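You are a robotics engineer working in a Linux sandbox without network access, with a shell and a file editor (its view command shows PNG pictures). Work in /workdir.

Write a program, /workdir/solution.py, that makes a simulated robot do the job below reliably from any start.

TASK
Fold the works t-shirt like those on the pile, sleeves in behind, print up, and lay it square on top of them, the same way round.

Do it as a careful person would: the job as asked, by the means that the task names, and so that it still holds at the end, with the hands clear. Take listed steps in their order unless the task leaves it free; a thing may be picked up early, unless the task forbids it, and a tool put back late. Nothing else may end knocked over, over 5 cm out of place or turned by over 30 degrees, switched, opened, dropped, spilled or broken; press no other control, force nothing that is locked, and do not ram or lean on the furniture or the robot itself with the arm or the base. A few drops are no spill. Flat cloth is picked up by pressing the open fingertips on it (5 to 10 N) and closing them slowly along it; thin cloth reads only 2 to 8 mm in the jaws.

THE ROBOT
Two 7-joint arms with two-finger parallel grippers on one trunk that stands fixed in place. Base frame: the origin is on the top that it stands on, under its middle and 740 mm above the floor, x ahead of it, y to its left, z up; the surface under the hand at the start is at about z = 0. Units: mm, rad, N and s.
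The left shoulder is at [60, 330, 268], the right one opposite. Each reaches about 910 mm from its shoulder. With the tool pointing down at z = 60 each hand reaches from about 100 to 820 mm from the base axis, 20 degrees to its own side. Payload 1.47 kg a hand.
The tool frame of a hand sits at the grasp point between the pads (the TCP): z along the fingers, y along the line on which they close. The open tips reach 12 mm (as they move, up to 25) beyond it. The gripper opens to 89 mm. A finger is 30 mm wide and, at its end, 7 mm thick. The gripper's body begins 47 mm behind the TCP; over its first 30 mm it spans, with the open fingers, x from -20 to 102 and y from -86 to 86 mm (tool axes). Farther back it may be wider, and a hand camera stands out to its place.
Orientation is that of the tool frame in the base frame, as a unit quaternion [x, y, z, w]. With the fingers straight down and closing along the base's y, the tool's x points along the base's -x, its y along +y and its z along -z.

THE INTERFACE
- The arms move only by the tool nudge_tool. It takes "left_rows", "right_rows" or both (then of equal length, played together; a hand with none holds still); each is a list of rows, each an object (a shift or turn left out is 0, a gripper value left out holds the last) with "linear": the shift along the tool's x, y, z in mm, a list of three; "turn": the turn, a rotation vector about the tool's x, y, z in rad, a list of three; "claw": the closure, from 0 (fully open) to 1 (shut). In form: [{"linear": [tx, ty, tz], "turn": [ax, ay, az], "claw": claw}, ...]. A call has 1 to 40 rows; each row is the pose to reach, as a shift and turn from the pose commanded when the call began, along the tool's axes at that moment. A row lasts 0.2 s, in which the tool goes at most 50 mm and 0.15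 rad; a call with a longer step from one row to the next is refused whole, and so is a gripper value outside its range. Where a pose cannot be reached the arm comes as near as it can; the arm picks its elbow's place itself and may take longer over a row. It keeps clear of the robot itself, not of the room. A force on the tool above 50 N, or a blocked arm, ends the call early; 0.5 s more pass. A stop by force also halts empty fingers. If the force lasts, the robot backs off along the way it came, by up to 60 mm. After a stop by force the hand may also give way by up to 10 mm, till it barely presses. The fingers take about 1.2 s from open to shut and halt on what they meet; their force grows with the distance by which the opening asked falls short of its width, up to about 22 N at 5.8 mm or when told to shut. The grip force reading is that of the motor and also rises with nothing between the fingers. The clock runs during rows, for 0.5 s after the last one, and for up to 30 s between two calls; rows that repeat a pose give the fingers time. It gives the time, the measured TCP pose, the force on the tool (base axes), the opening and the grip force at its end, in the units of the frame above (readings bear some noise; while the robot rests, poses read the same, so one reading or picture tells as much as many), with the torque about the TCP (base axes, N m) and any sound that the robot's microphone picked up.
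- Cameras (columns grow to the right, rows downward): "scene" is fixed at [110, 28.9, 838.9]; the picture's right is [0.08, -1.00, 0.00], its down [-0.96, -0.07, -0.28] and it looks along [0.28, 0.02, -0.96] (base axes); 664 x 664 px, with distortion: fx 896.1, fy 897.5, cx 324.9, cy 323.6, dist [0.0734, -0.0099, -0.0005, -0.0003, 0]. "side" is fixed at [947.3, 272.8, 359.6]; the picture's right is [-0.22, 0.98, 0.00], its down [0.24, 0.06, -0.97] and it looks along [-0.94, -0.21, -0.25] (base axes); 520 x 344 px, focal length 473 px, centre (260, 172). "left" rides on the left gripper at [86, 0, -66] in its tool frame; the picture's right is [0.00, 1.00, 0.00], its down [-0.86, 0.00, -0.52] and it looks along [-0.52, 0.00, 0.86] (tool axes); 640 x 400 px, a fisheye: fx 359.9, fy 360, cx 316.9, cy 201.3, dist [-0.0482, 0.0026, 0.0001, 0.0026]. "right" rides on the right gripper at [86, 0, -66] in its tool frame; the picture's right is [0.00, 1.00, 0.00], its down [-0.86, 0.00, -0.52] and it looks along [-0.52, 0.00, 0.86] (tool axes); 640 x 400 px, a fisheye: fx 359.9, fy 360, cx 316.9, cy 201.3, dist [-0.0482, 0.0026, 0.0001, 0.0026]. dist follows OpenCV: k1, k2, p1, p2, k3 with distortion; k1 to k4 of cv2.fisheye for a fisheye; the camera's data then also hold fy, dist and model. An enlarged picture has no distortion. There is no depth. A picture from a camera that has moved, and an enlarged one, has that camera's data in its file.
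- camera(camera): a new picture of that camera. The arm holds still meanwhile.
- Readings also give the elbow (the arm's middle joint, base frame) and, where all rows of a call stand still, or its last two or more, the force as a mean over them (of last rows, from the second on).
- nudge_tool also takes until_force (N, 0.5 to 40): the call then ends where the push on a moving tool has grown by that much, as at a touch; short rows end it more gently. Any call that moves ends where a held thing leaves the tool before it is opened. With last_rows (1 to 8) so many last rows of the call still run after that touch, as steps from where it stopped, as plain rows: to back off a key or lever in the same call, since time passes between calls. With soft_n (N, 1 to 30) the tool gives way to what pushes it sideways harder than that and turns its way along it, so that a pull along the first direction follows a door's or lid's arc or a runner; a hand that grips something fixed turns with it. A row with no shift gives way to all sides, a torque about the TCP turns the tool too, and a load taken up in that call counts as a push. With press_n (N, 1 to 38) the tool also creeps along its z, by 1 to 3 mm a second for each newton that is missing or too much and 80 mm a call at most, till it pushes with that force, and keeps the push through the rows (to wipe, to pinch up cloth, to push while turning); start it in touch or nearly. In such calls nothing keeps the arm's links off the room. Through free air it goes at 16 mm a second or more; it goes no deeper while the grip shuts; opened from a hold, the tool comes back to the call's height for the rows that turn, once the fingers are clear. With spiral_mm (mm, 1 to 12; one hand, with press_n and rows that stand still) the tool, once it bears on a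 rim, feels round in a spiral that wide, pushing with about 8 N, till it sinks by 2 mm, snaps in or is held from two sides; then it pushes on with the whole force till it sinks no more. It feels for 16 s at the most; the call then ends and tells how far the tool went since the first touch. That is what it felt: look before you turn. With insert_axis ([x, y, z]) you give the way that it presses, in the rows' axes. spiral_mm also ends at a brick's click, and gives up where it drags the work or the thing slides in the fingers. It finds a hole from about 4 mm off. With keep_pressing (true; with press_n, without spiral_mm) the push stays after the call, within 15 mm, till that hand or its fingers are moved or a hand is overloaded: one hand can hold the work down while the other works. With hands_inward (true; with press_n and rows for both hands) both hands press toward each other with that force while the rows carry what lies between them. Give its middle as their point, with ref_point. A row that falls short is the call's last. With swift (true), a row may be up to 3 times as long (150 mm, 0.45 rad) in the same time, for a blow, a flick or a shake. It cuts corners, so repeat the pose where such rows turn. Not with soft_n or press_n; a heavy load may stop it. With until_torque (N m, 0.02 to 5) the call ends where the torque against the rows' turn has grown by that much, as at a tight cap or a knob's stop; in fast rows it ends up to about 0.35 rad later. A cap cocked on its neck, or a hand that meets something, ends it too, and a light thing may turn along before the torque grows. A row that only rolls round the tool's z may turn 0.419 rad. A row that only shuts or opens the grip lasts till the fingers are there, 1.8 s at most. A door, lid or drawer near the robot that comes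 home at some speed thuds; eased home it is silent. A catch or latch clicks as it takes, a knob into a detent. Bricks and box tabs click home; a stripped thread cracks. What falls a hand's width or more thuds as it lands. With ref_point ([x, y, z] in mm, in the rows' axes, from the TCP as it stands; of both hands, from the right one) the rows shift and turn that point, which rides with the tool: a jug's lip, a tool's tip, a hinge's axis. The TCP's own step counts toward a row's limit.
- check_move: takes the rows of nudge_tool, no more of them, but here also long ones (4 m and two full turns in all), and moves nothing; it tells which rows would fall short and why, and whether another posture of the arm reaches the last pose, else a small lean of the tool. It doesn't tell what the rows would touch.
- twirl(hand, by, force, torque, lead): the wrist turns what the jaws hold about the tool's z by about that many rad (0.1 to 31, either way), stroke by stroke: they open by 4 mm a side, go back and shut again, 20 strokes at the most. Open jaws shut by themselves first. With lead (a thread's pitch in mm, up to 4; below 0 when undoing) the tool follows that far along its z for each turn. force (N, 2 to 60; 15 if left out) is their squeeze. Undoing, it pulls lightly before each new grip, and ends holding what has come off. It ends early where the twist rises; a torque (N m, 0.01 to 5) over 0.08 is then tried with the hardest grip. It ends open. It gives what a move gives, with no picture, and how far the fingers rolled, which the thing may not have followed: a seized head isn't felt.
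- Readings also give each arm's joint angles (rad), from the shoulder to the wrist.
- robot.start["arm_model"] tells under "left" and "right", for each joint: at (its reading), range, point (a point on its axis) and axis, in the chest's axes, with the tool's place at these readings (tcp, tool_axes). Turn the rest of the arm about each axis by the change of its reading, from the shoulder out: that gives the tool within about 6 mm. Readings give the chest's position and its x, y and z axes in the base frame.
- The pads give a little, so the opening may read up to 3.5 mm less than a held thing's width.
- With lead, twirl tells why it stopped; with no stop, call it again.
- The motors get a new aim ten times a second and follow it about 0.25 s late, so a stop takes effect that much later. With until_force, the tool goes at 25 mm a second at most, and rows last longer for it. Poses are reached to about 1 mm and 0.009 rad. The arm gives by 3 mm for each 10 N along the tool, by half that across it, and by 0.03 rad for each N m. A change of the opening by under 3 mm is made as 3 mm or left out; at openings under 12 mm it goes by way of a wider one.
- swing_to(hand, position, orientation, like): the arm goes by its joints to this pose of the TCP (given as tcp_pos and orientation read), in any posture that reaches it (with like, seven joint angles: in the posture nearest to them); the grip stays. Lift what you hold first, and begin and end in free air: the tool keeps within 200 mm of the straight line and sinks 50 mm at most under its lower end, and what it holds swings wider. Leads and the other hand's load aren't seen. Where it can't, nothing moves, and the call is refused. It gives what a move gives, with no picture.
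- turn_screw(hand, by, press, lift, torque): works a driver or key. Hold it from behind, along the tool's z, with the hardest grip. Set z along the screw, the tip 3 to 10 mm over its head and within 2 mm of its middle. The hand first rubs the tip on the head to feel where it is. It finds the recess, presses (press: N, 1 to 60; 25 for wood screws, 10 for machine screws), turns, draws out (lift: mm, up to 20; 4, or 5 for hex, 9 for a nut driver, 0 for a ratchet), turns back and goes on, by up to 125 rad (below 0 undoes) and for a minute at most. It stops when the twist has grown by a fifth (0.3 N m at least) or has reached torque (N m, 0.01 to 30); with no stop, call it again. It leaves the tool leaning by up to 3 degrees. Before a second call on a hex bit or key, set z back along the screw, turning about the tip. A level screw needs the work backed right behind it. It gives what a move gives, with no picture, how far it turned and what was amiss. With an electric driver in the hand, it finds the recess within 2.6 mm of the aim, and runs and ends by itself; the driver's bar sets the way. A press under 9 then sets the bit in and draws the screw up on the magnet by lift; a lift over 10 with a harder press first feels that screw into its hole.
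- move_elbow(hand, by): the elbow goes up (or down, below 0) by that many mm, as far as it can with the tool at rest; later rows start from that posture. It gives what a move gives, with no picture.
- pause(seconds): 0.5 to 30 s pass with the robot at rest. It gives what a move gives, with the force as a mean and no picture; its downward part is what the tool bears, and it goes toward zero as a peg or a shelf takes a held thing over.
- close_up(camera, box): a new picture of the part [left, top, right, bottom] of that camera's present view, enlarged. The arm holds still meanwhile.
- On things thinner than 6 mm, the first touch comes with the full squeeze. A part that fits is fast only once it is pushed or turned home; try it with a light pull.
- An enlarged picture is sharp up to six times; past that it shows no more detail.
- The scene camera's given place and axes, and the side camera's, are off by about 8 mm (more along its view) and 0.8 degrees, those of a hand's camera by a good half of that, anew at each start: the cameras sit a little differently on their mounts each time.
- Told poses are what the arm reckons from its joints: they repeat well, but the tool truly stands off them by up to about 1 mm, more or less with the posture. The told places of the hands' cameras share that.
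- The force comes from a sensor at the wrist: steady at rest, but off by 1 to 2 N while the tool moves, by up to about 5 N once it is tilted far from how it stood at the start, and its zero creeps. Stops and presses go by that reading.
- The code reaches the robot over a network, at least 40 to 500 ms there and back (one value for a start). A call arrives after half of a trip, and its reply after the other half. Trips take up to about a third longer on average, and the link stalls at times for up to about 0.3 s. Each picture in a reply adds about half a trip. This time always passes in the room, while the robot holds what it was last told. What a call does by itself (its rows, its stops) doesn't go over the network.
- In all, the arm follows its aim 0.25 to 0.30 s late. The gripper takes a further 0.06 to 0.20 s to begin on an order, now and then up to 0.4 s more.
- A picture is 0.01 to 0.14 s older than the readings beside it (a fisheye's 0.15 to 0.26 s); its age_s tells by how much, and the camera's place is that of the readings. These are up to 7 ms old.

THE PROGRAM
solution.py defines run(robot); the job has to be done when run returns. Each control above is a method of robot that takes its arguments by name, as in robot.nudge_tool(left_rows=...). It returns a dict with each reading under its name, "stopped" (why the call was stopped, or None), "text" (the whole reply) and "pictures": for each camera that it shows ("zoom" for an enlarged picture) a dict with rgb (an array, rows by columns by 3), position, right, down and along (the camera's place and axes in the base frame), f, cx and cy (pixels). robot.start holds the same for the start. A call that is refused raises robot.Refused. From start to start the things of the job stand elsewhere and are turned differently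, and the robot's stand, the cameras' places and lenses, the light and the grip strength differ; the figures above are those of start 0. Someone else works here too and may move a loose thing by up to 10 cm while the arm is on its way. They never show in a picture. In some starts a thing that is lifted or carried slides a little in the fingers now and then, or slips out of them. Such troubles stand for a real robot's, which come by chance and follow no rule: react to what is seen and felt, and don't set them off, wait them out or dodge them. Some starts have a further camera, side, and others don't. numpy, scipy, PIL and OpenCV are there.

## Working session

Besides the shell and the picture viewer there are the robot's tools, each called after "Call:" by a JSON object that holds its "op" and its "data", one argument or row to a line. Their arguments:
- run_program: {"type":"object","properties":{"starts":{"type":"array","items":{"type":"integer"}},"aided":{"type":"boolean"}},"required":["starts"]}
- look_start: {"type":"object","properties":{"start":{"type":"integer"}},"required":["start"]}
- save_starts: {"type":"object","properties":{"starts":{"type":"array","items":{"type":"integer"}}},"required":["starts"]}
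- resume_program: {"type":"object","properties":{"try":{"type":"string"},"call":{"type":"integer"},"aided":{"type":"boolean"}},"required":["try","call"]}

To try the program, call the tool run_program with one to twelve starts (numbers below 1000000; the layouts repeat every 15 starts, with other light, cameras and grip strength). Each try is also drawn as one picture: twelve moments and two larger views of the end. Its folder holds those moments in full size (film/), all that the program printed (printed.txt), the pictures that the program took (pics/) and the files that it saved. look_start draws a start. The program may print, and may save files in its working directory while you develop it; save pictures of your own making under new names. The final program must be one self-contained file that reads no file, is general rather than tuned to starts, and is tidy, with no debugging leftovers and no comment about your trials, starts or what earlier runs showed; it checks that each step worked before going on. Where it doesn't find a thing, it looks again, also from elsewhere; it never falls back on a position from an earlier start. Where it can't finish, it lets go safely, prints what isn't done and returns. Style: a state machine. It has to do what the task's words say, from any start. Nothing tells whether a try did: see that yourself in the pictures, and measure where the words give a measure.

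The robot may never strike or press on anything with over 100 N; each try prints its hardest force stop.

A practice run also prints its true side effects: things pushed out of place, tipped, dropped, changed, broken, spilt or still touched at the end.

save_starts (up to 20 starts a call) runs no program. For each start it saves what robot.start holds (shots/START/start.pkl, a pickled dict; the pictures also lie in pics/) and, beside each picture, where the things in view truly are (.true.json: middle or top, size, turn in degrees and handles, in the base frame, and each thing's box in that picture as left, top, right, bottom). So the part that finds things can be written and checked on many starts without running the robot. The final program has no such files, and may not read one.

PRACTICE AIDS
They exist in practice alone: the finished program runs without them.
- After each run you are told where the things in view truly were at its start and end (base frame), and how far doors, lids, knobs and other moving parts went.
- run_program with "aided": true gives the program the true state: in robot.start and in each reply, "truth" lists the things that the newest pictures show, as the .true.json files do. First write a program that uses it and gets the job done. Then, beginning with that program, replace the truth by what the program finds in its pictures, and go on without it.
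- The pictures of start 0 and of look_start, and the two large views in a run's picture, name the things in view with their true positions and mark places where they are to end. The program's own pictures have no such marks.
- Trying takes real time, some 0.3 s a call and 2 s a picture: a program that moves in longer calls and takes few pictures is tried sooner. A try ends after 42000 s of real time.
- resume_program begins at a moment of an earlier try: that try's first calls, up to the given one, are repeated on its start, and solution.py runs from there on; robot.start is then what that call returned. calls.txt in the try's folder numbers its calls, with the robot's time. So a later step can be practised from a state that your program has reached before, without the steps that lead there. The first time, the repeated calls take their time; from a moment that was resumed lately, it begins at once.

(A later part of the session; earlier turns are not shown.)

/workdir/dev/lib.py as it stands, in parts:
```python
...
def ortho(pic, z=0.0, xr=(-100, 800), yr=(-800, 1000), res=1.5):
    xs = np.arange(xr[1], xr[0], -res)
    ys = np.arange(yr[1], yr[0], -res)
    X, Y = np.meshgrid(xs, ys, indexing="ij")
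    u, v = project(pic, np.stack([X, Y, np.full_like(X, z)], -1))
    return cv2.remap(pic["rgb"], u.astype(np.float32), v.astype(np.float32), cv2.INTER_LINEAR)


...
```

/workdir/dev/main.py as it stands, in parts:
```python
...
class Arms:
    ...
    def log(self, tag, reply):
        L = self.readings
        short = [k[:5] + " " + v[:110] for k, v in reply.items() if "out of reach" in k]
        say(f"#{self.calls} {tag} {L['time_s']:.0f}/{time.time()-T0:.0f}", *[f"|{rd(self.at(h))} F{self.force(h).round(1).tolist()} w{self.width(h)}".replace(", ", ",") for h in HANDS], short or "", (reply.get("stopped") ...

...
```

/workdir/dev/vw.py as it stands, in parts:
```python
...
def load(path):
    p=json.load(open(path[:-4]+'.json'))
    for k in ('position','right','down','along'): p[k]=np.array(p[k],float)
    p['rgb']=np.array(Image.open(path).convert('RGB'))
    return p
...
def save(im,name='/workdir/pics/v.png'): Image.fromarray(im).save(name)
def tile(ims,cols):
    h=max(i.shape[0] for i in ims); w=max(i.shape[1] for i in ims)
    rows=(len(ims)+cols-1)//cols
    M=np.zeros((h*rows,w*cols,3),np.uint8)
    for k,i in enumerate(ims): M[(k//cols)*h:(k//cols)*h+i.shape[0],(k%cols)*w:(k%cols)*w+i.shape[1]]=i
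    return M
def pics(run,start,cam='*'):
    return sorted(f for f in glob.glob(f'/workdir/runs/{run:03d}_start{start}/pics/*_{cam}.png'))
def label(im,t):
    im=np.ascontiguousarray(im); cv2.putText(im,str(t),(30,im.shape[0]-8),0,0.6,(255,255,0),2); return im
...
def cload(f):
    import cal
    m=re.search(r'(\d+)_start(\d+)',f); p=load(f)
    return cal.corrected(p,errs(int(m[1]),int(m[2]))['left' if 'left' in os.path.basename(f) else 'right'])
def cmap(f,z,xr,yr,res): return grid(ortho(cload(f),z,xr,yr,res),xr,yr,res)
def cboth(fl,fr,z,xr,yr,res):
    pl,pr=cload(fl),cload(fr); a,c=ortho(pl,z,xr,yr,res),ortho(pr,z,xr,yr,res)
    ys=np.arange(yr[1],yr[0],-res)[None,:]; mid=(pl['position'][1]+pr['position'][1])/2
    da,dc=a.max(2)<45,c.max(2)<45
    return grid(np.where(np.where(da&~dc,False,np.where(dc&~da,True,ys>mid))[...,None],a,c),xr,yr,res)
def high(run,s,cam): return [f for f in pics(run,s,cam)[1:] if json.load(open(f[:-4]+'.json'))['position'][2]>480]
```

```bash
cd /workdir/dev; cat > /tmp/a.py <<'E'
from vw import *
import re
ims=[]
for s in (0,1,3,5,6,7,9,13):
    H=high(14,s,'left')
    f=H[-1]
    L=[l for l in open(f'/workdir/runs/014_start{s}/log.txt') if l.startswith('packet')][-1]
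    print(s,L.strip())
    x,y=map(int,re.search(r'\[(-?\d+), (-?\d+)\]',L).groups())
    z=18 if s in (1,5,13) else 57
    ims.append(label(cmap(f,z,(x-260,x+260),(y-260,y+260),1.1),f"{s} {os.path.basename(f)}"))
save(tile(ims,4))
E
./py /tmp/a.py
```

```text
0 packet Box([390, 667] -2.8 [354, 375]) print Box([366, 682] -0.6 [50, 176]) [-36, 6]
1 packet Box([414, 55] 4.4 [340, 368]) print Box([388, 64] 6.7 [55, 165]) [-22, 4]
3 packet Box([352, 382] 5.5 [350, 374]) print Box([340, 389] 10.4 [55, 180]) [-27, -10]
5 packet Box([375, 44] -0.7 [329, 385]) print Box([382, 56] 6.2 [54, 180]) [-28, -4]
6 packet Box([406, 628] 0.6 [375, 358]) print Box([384, 639] 4.2 [55, 159]) [-9, 4]
7 packet Box([399, 434] 11.9 [370, 327]) print Box([382, 427] 27.8 [53, 182]) [-28, 2]
9 packet Box([347, 470] 0.5 [335, 296]) print Box([299, 462] 8.7 [54, 188]) [-46, -6]
13 packet Box([365, 75] -5.7 [338, 331]) print Box([361, 57] 4.0 [56, 181]) [-49, -3]
```

View /workdir/pics/v.png

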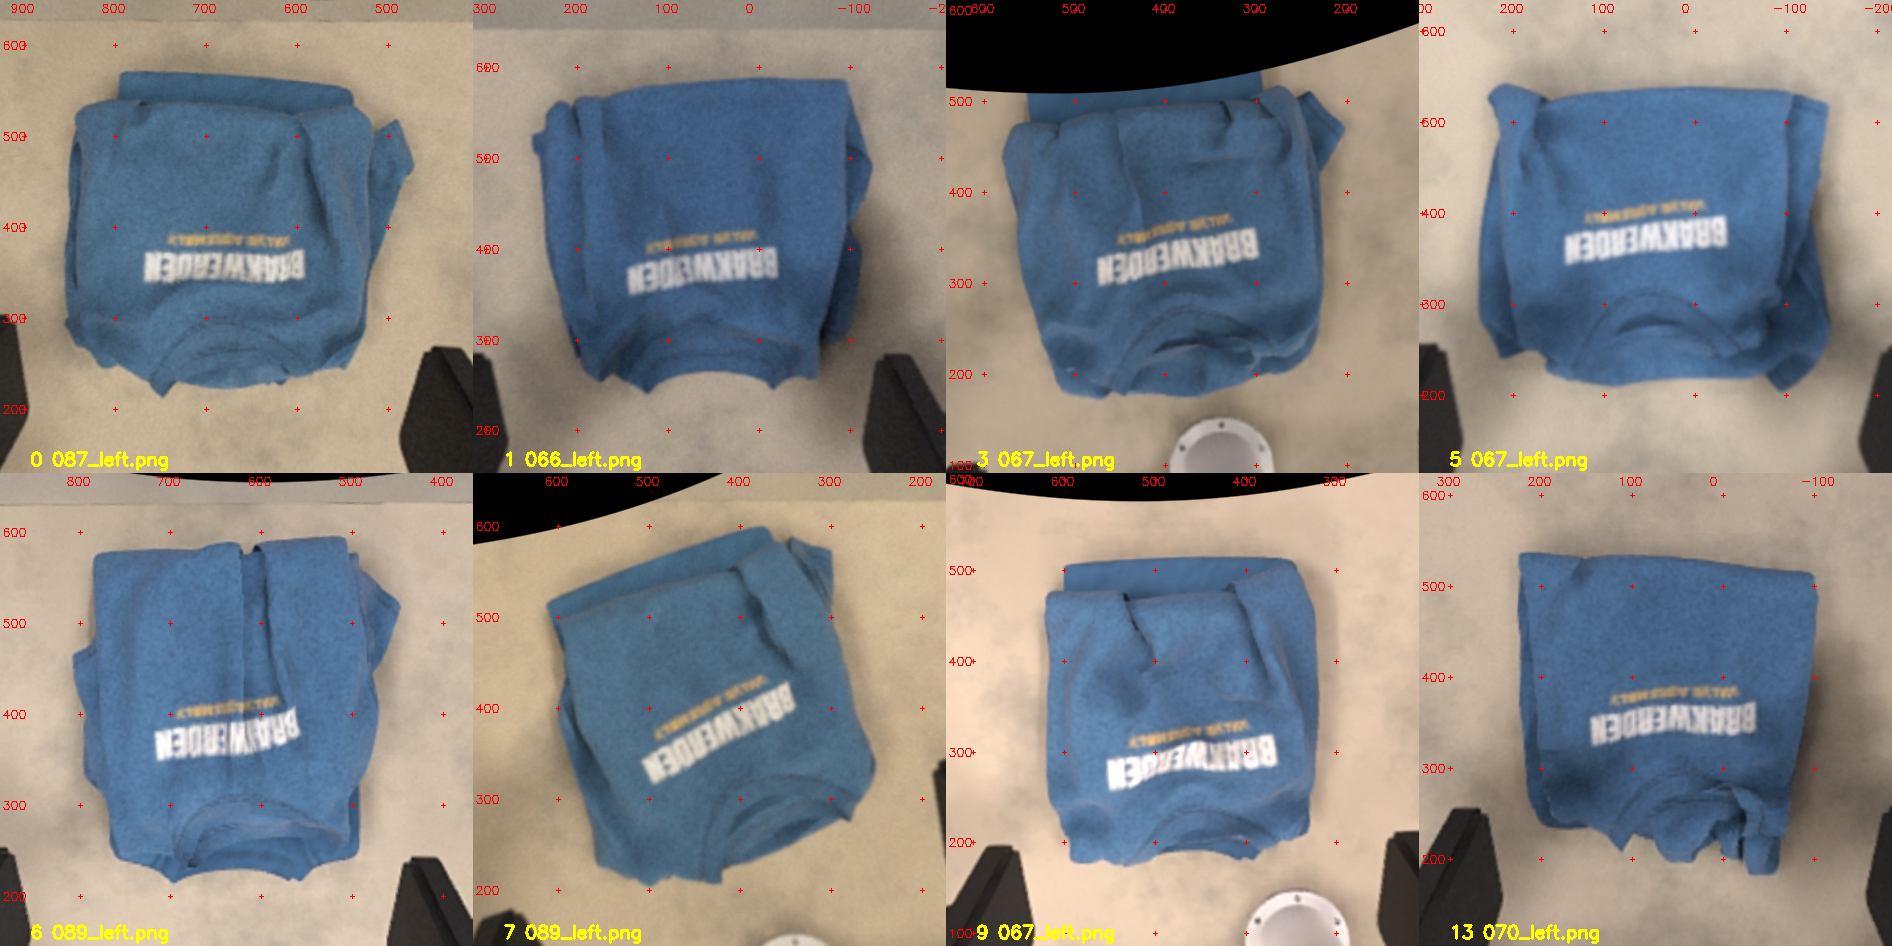

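```bash
cd /workdir; for s in 2 10; do echo "=== $s"; sed -n '/== take_shirt/,$p' runs/014_start$s/log.txt | grep -v "  truth\|swing\|tpile" | cut -c1-200; done; for s in 12 14; do echo "=== $s"; sed -n '/== measure/,$p' runs/014_start$s/log.txt | grep -v "  truth\|swing\|tpile" | cut -c1-230 | head -32; done;  for s in 0 1 3 5 6 7 9 12 13 14; do echo $s $(grep "tension" runs/014_start$s/log.txt | cut -c11-) $(grep "^strip" runs/014_start$s/log.txt | cut -c1-200); done
```

```text
=== 2
== take_shirt
grips [573, 234] [196, 374] [9, 6] [573, 129] [158, 165]
#15 nudge 30/140 |[162,164,72,178,-20,1] F[0.0,0.0,-0.2] w36.0 |[572,130,70,9,0,0] F[0.1,0.0,-0.2] w36.0   
#18 nudge 32/257 |[162,165,35,178,-20,1] F[-0.3,-0.1,0.2] w36.0 |[573,129,31,8,0,0] F[0.0,0.0,1.9] w36.0   
#19 nudge 38/803 |[160,164,30,178,-20,0] F[-0.5,0.1,6.7] w3.6 |[574,129,30,8,0,0] F[0.3,-0.7,7.0] w4.7   
== fold_sides
#20 nudge 44/1128 |[659,193,468,90,55,0] F[-0.4,-0.9,-1.0] w3.6 |[662,-429,469,-89,55,0] F[0.5,0.5,-0.6] w0.7   
#21 nudge 45/1209 |[659,200,467,90,55,0] F[-0.1,-1.2,-1.1] w3.6 |[661,-438,468,-89,55,0] F[0.5,0.5,-0.6] w0.7   
   tension 16 0.8 639
#22 nudge 46/1251 |[659,208,467,90,55,0] F[-0.1,-1.9,-0.7] w3.6 |[661,-445,469,-89,55,0] F[0.4,1.3,-0.6] w0.7   
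   tension 32 1.6 653
#23 nudge 48/1345 |[610,209,312,90,19,0] F[0.1,0.3,-1.5] w3.6 |[608,-446,311,-90,19,0] F[0.2,-0.2,0.0] w0.0  stopped in row 6 (right hand): the held thing left the tool; the commanded pose is now the 
SETBACK a move ended early (stopped in row 6 (right hand): the held thing left the tool; the commanded pose is now the measured one)
=== 10
== take_shirt
grips [580, 147] [202, 264] [11, 9] [586, 42] [173, 54]
#15 nudge 32/145 |[173,54,69,181,0,0] F[0.4,0.0,0.3] w36.3 |[586,42,71,12,0,0] F[-0.1,0.0,0.0] w36.0   
#18 nudge 33/198 |[173,54,31,181,0,0] F[-0.1,0.4,0.8] w36.3 |[585,42,32,12,0,0] F[-0.1,-0.1,1.6] w36.0   
#19 nudge 39/803 |[174,53,29,181,1,0] F[0.2,0.9,7.4] w3.7 |[587,42,29,11,0,0] F[0.2,-0.7,6.2] w1.9   
== fold_sides
#20 nudge 44/1063 |[635,186,456,95,50,1] F[1.9,-1.7,-1.0] w3.1 |[659,-408,454,-84,50,1] F[0.2,1.1,0.0] w0.0  stopped in row 20 (right hand): the held thing left the tool; the commanded pose is now the
SETBACK a move ended early (stopped in row 20 (right hand): the held thing left the tool; the commanded pose is now the measured one)
=== 12
== measure_strip
#27 nudge 60/1741 |[480,208,260,90,0,0] F[0.1,0.1,0.3] w88.9 |[480,-441,260,-90,0,0] F[0.1,0.8,-0.1] w88.9   
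shoulder left [44, 110]
shoulder right [5, -112]
strip Box([427, -104] -92.0 [681, 270]) widths [257, 266, 266, 266, 267, 260, 261, 259, 249] print Box([419, 49] -90.0 [53, 188]) [-152, -13]
== fetch_pile
place Box([358, 448] 0.0 [354, 284])
== take_shoulders
#35 nudge 75/1789 |[547,175,72,178,0,0] F[-0.3,-0.4,0.1] w39.8 |[325,222,72,-182,0,0] F[-0.2,0.1,-0.3] w39.8   
#38 nudge 77/1816 |[546,175,34,178,0,0] F[-0.1,-0.3,0.5] w39.8 |[326,221,34,-182,0,0] F[-0.3,0.3,0.1] w39.8   
#39 nudge 80/1952 |[548,174,31,178,0,0] F[-0.3,-0.7,7.4] w3.1 |[327,223,28,-182,0,0] F[-0.1,-0.5,6.2] w0.0   
SETBACK a pinch came up empty
=== 14
== measure_strip
#27 nudge 67/1683 |[481,208,260,90,0,0] F[-0.2,-0.1,0.0] w88.6 |[480,-444,261,-90,0,0] F[-0.3,0.2,0.2] w88.6   
shoulder left [22, 106]
shoulder right [15, -106]
strip Box([434, -92] -89.0 [656, 264]) widths [255, 252, 255, 252, 259, 258, 255, 258, 243] print Box([418, 76] -83.7 [36, 192]) [-168, -13]
== fetch_pile
place Box([383, 383] 20.8 [355, 286])
#34 nudge 81/1728 |[363,832,22,291,0,0] F[0.0,0.2,0.5] w88.6 |[425,-305,430,-180,14,0] F[0.2,0.0,0.1] w88.6   
#35 nudge 85/1770 |[374,548,20,291,0,0] F[-0.7,1.2,0.7] w88.6 |[425,-305,430,-180,14,0] F[0.1,0.0,0.2] w88.6   
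#38 nudge 88/1791 |[361,585,171,291,0,0] F[-0.1,0.1,-0.1] w88.6 |[425,-305,430,-180,14,0] F[0.2,-0.2,0.1] w88.6   
pile Box([451, 100] 9.9 [372, 925])
== take_shoulders
#43 nudge 100/1834 |[536,193,72,181,0,0] F[0.0,0.1,0.0] w55.4 |[323,197,72,-179,0,0] F[-0.3,0.0,0.3] w54.4   
#46 nudge 103/1882 |[535,193,34,181,0,0] F[-0.1,0.0,0.4] w55.4 |[323,199,38,-179,0,1] F[0.5,3.4,5.8] w59.0   
#47 nudge 109/2239 |[537,192,29,181,0,0] F[-0.8,-0.7,7.1] w6.5 |[324,198,38,-179,0,0] F[-0.6,-0.6,6.3] w26.6   
== lay_on_pile
#48 nudge 116/2534 |[268,186,700,280,21,-14] F[-0.1,0.1,-1.3] w5.8 |[310,-52,697,-80,14,31] F[-0.3,0.5,0.2] w26.6   
#51 nudge 121/2773 |[642,248,372,280,0,0] F[0.1,0.0,-0.8] w5.8 |[675,18,369,-80,12,22] F[-0.3,0.3,0.4] w26.6   
#54 nudge 127/3033 |[297,187,76,280,15,2] F[0.8,0.2,0.8] w5.8 |[341,-43,78,-80,0,15] F[-0.3,0.3,0.2] w26.6   
#57 nudge 130/3159 |[282,184,145,280,15,2] F[-0.1,-0.1,-0.1] w43.6 |[342,-56,146,-80,0,15] F[-0.5,0.1,0.2] w43.6   
#58 nudge 133/3166 |[322,184,215,280,13,4] F[-0.2,-0.1,-0.1] w88.6 |[402,-116,216,-80,0,15] F[-0.3,0.3,0.2] w88.9   
== return_pile
packet Box([407, 290] 24.5 [401, 422]) print Box([396, 372] 24.4 [53, 177]) [-7, 277]
SETBACK a move was refused (it found no way there; nothing moved)
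0 15 1.2 638 28 2.1 650 34 2.8 656 strip Box([424, -137] -90.7 [695, 281]) widths [271, 276, 276, 278, 275, 276, 279, 278, 271] print Box([426, 45] -88.1 [54, 181]) [-182, 1]
1 8 2.2 632 14 2.9 636 strip Box([424, -106] -91.1 [660, 269]) widths [263, 267, 267, 266, 266, 263, 264, 258, 243] print Box([426, 59] -89.4 [55, 186]) [-165, -1]
3 10 2.3 633 16 2.7 638 strip Box([426, -126] -91.6 [665, 274]) widths [269, 273, 267, 261, 258, 257, 257, 249, 243] print Box([414, 37] -89.2 [56, 189]) [-163, -17]
5 11 1.9 634 19 2.6 642 strip Box([420, -124] -90.0 [688, 282]) widths [258, 266, 267, 270, 270, 274, 276, 276, 279] print Box([420, 58] -86.5 [53, 183]) [-182, 0]
6 15 1.2 637 28 1.7 651 38 2.1 661 strip Box([425, -121] -90.8 [700, 266]) widths [260, 264, 263, 261, 260, 257, 255, 248, 248] print Box([402, 46] -87.8 [56, 195]) [-166, -26]
7 16 1.8 642 25 2.8 651 strip Box([427, -124] -90.7 [679, 277]) widths [260, 269, 272, 273, 270, 272, 270, 260, 249] print Box([415, 34] -90.0 [54, 188]) [-159, -14]
9 8 2.1 631 14 2.6 637 20 3.2 643 strip Box([428, -97] -89.6 [668, 262]) widths [255, 261, 261, 258, 260, 258, 261, 246, 240] print Box([413, 62] -85.6 [54, 188]) [-160, -14]
12 13 2.0 639 20 2.5 646 26 3.1 651 strip Box([427, -104] -92.0 [681, 270]) widths [257, 266, 266, 266, 267, 260, 261, 259, 249] print Box([419, 49] -90.0 [53, 188]) [-152, -13]
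13 17 1.4 642 29 2.3 654 35 2.8 660 strip Box([434, -97] -88.8 [662, 259]) widths [258, 255, 255, 252, 249, 252, 246, 249, 243] print Box([421, 68] -83.6 [54, 186]) [-165, -10]
14 13 1.9 641 21 2.5 648 27 3.0 654 strip Box([434, -92] -89.0 [656, 264]) widths [255, 252, 255, 252, 259, 258, 255, 258, 243] print Box([418, 76] -83.7 [36, 192]) [-168, -13]
```

```bash
cd /workdir/dev; cat > /tmp/a.py <<'E'
from vw import *
ims=[]
for s in (0,1,3,5,6,7,9,12,13,14):
    fl=[f for f in high(14,s,'left') if int(os.path.basename(f)[:3])>25][0]
    fr=[f for f in high(14,s,'right') if int(os.path.basename(f)[:3])>25][0]
    ims.append(label(cboth(fl,fr,10,(230,630),(-520,280),1.3),s))
save(tile(ims,3))
E
./py /tmp/a.py
```

```text
(no output)
```

View /workdir/pics/v.png

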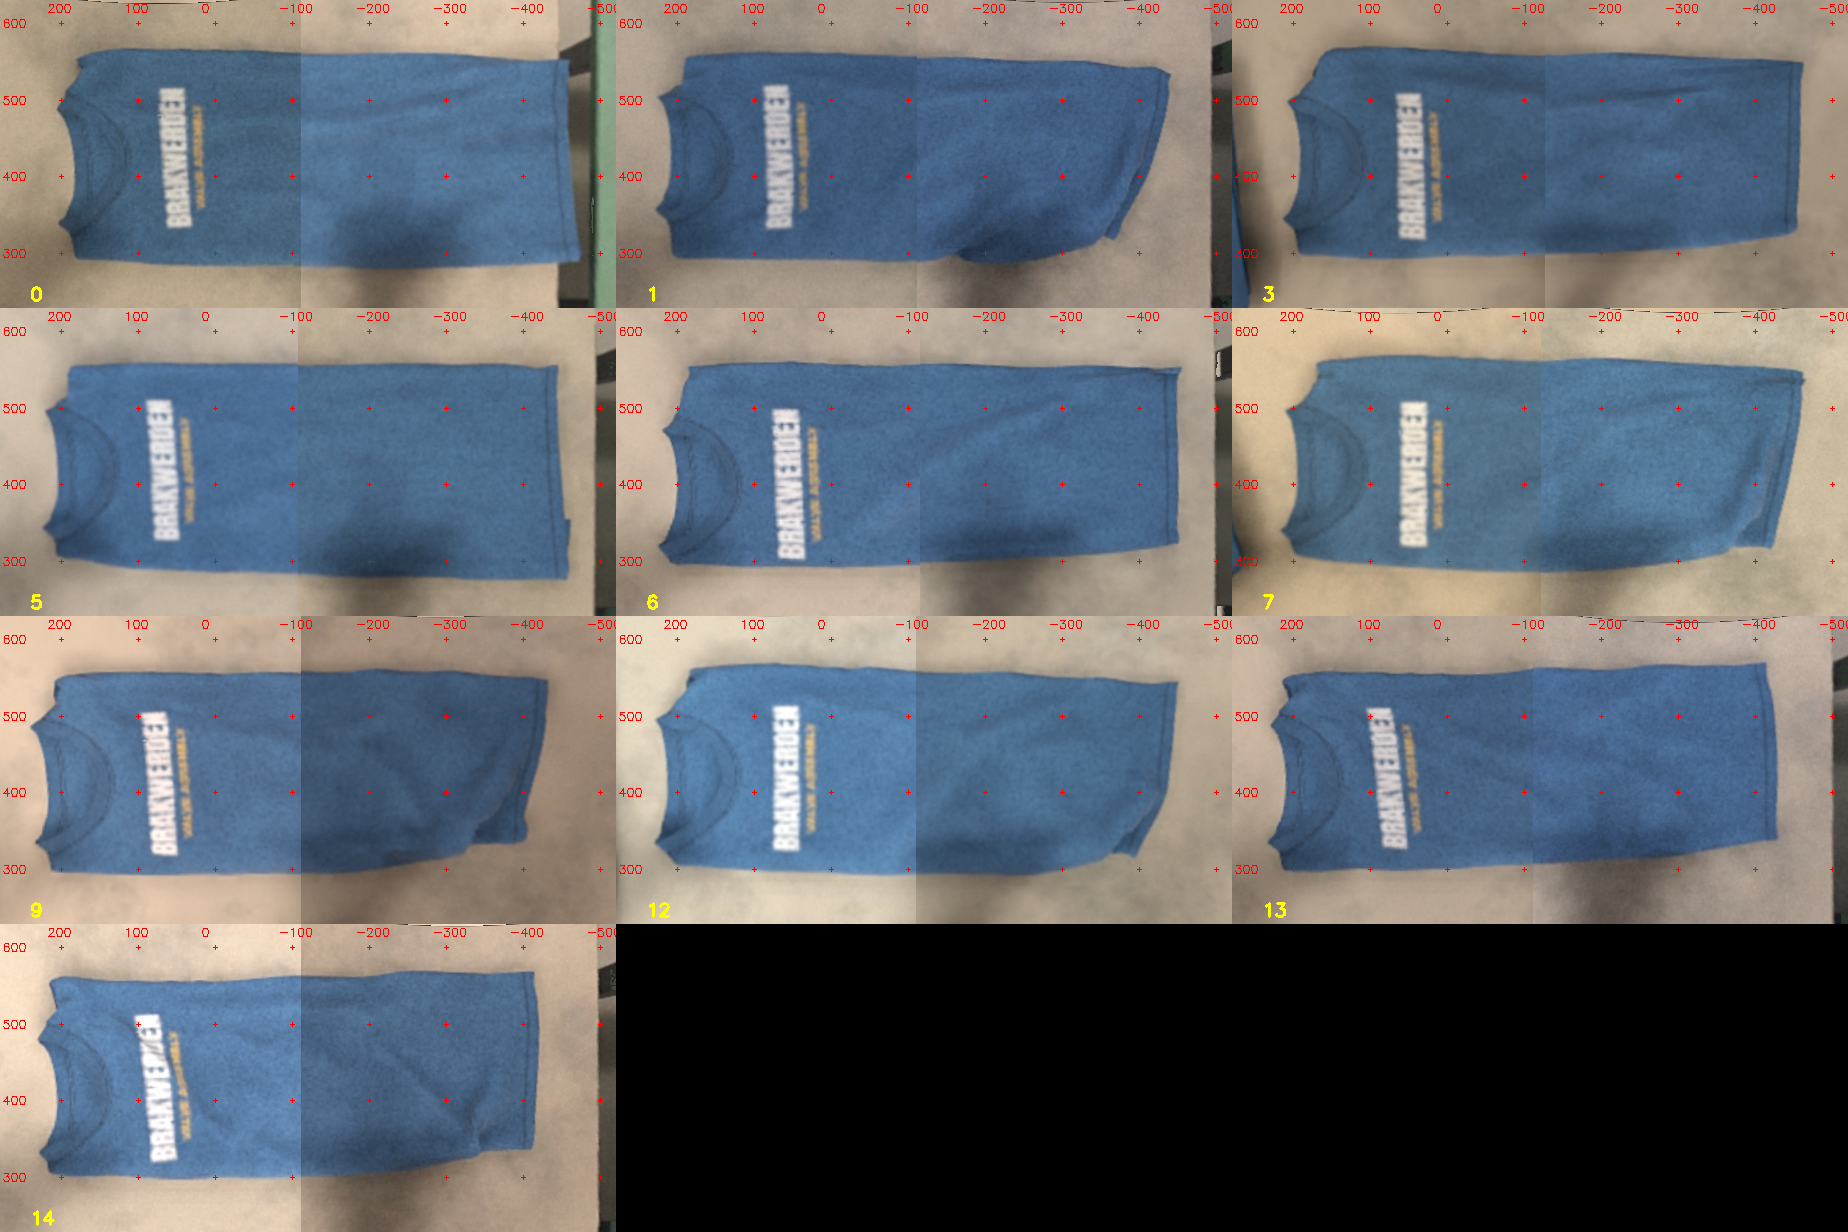

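```bash
cd /workdir
cd dev; cat > /tmp/a.py <<'E'
from vw import *
ims=[]
for s in (0,3,5,7,12,14):
    f=high(14,s,'right')[-1]
    ims.append(label(load(f)['rgb'],s))
for s in (0,3,7):
    ims.append(label(cv2.resize(load(pics(14,s,'side')[0])['rgb'],(605,400)),s) if pics(14,s,'side') else ims[0])
save(tile(ims,3))
E
./py /tmp/a.py
```

```text
(no output)
```

View /workdir/pics/v.png

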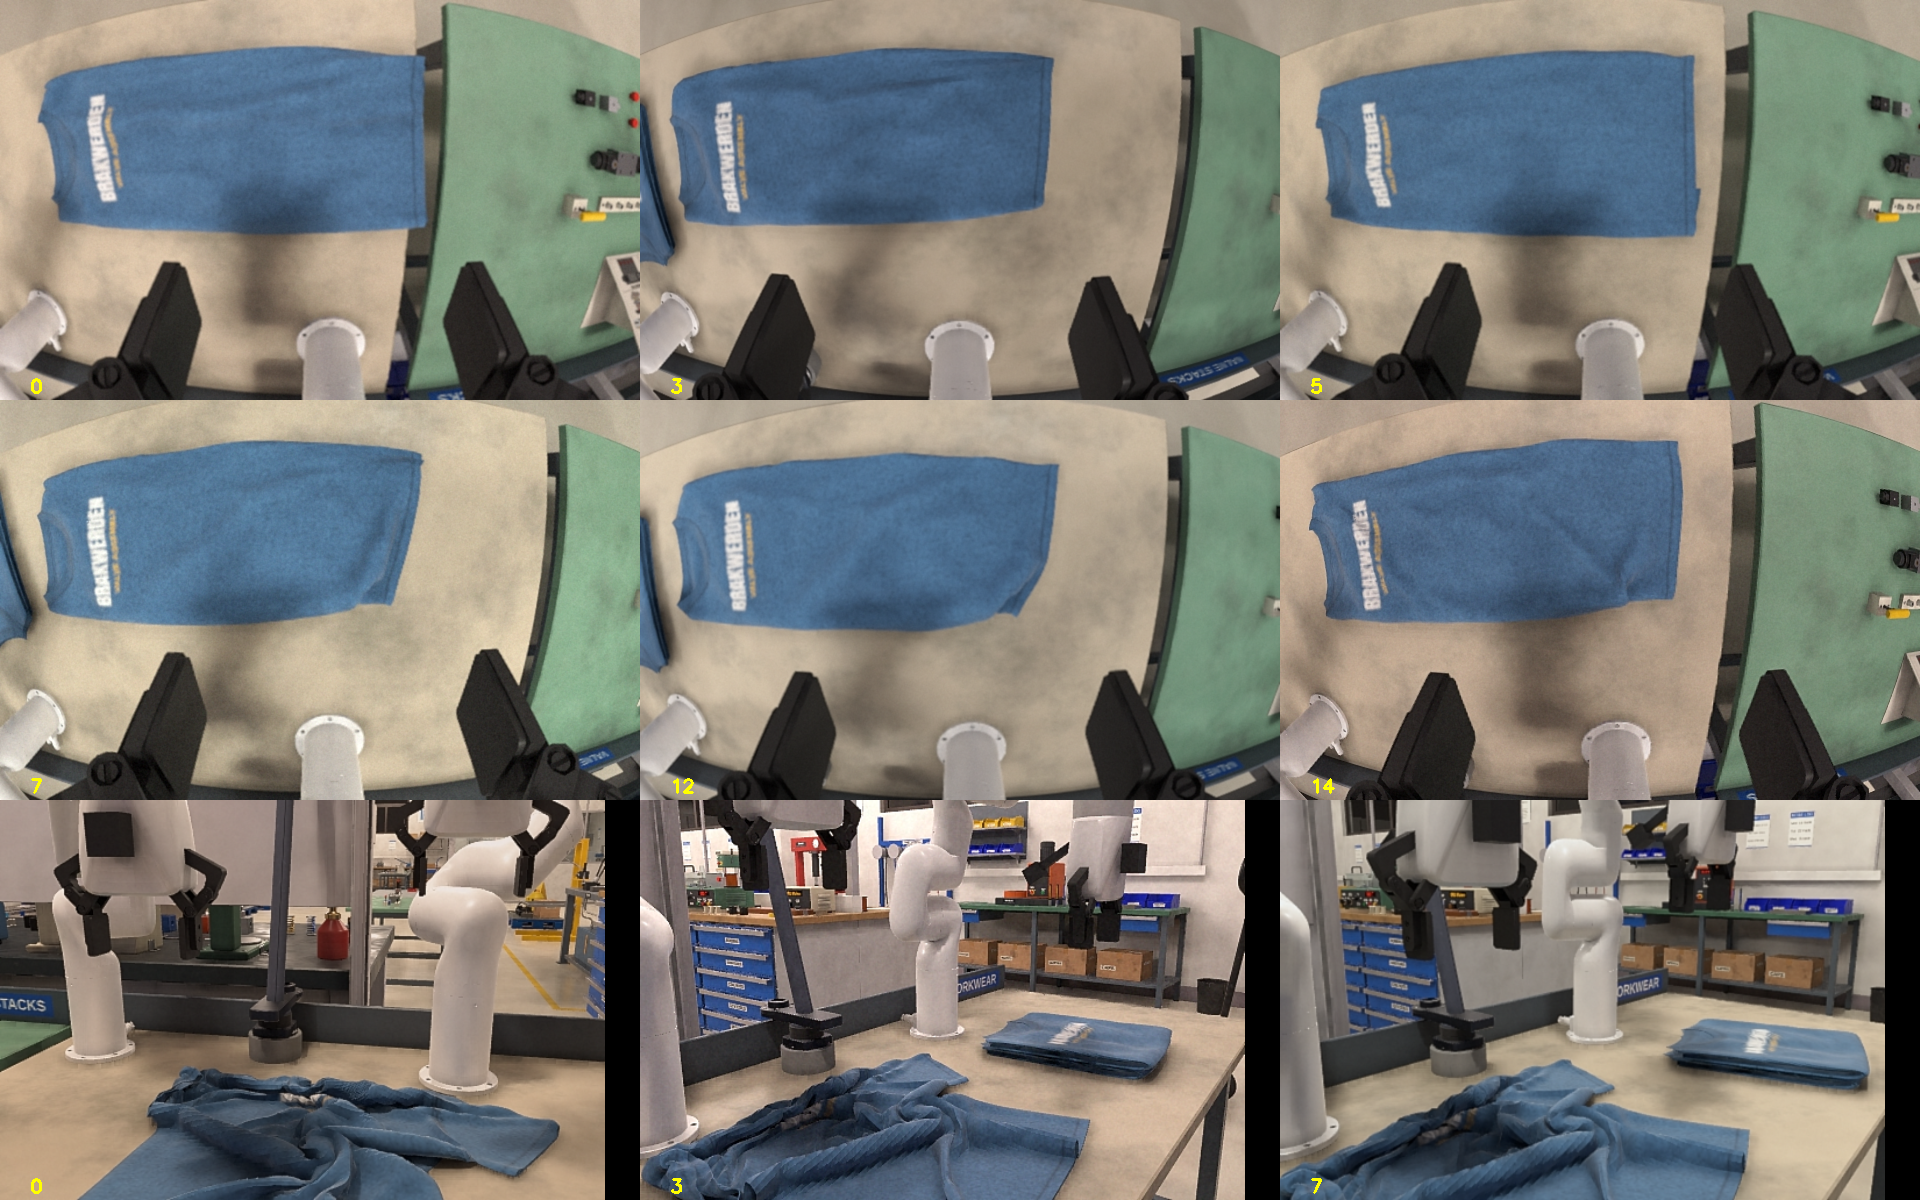

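```bash
cd /workdir/dev; cat > /tmp/a.py <<'E'
from vw import *
ims=[]
T={0:[(397,670,82),(382,682,80)],12:[(355,446,90),(337,454,88)],1:[(350,607,75),(338,612,72)]}
for s in (0,12,1):
    f=pics(14,s,'left')[4]
    x,y,_=T[s][0]
    xr,yr,res=(x-230,x+230),(y-200,y+200),0.65
    im=ortho(cload(f),38,xr,yr,res).copy()
    for (cx,cy,t),col in zip(T[s],[(255,0,0),(255,255,0)]):
        a=np.array([np.cos(np.radians(t-90)),np.sin(np.radians(t-90))]); l=np.array([-a[1],a[0]])
        P=np.array([[cx,cy]+i*186*a+j*143*l for i,j in((1,1),(1,-1),(-1,-1),(-1,1))])
        cv2.polylines(im,[np.int32(np.c_[(yr[1]-P[:,1])/res,(xr[1]-P[:,0])/res])],True,col,1)
    ims.append(label(im,s))
a=tile(ims,3)
b=[]
for s in (3,7):
    im=load(pics(14,s,'side')[0])['rgb']
    b.append(cv2.resize(im[165:265,280:510],None,fx=4,fy=4,interpolation=cv2.INTER_CUBIC))
b=tile(b,2)
M=np.zeros((a.shape[0]+b.shape[0],max(a.shape[1],b.shape[1]),3),np.uint8); M[:a.shape[0],:a.shape[1]]=a; M[a.shape[0]:,:b.shape[1]]=b
save(M)
E
./py /tmp/a.py
```

```text
(no output)
```

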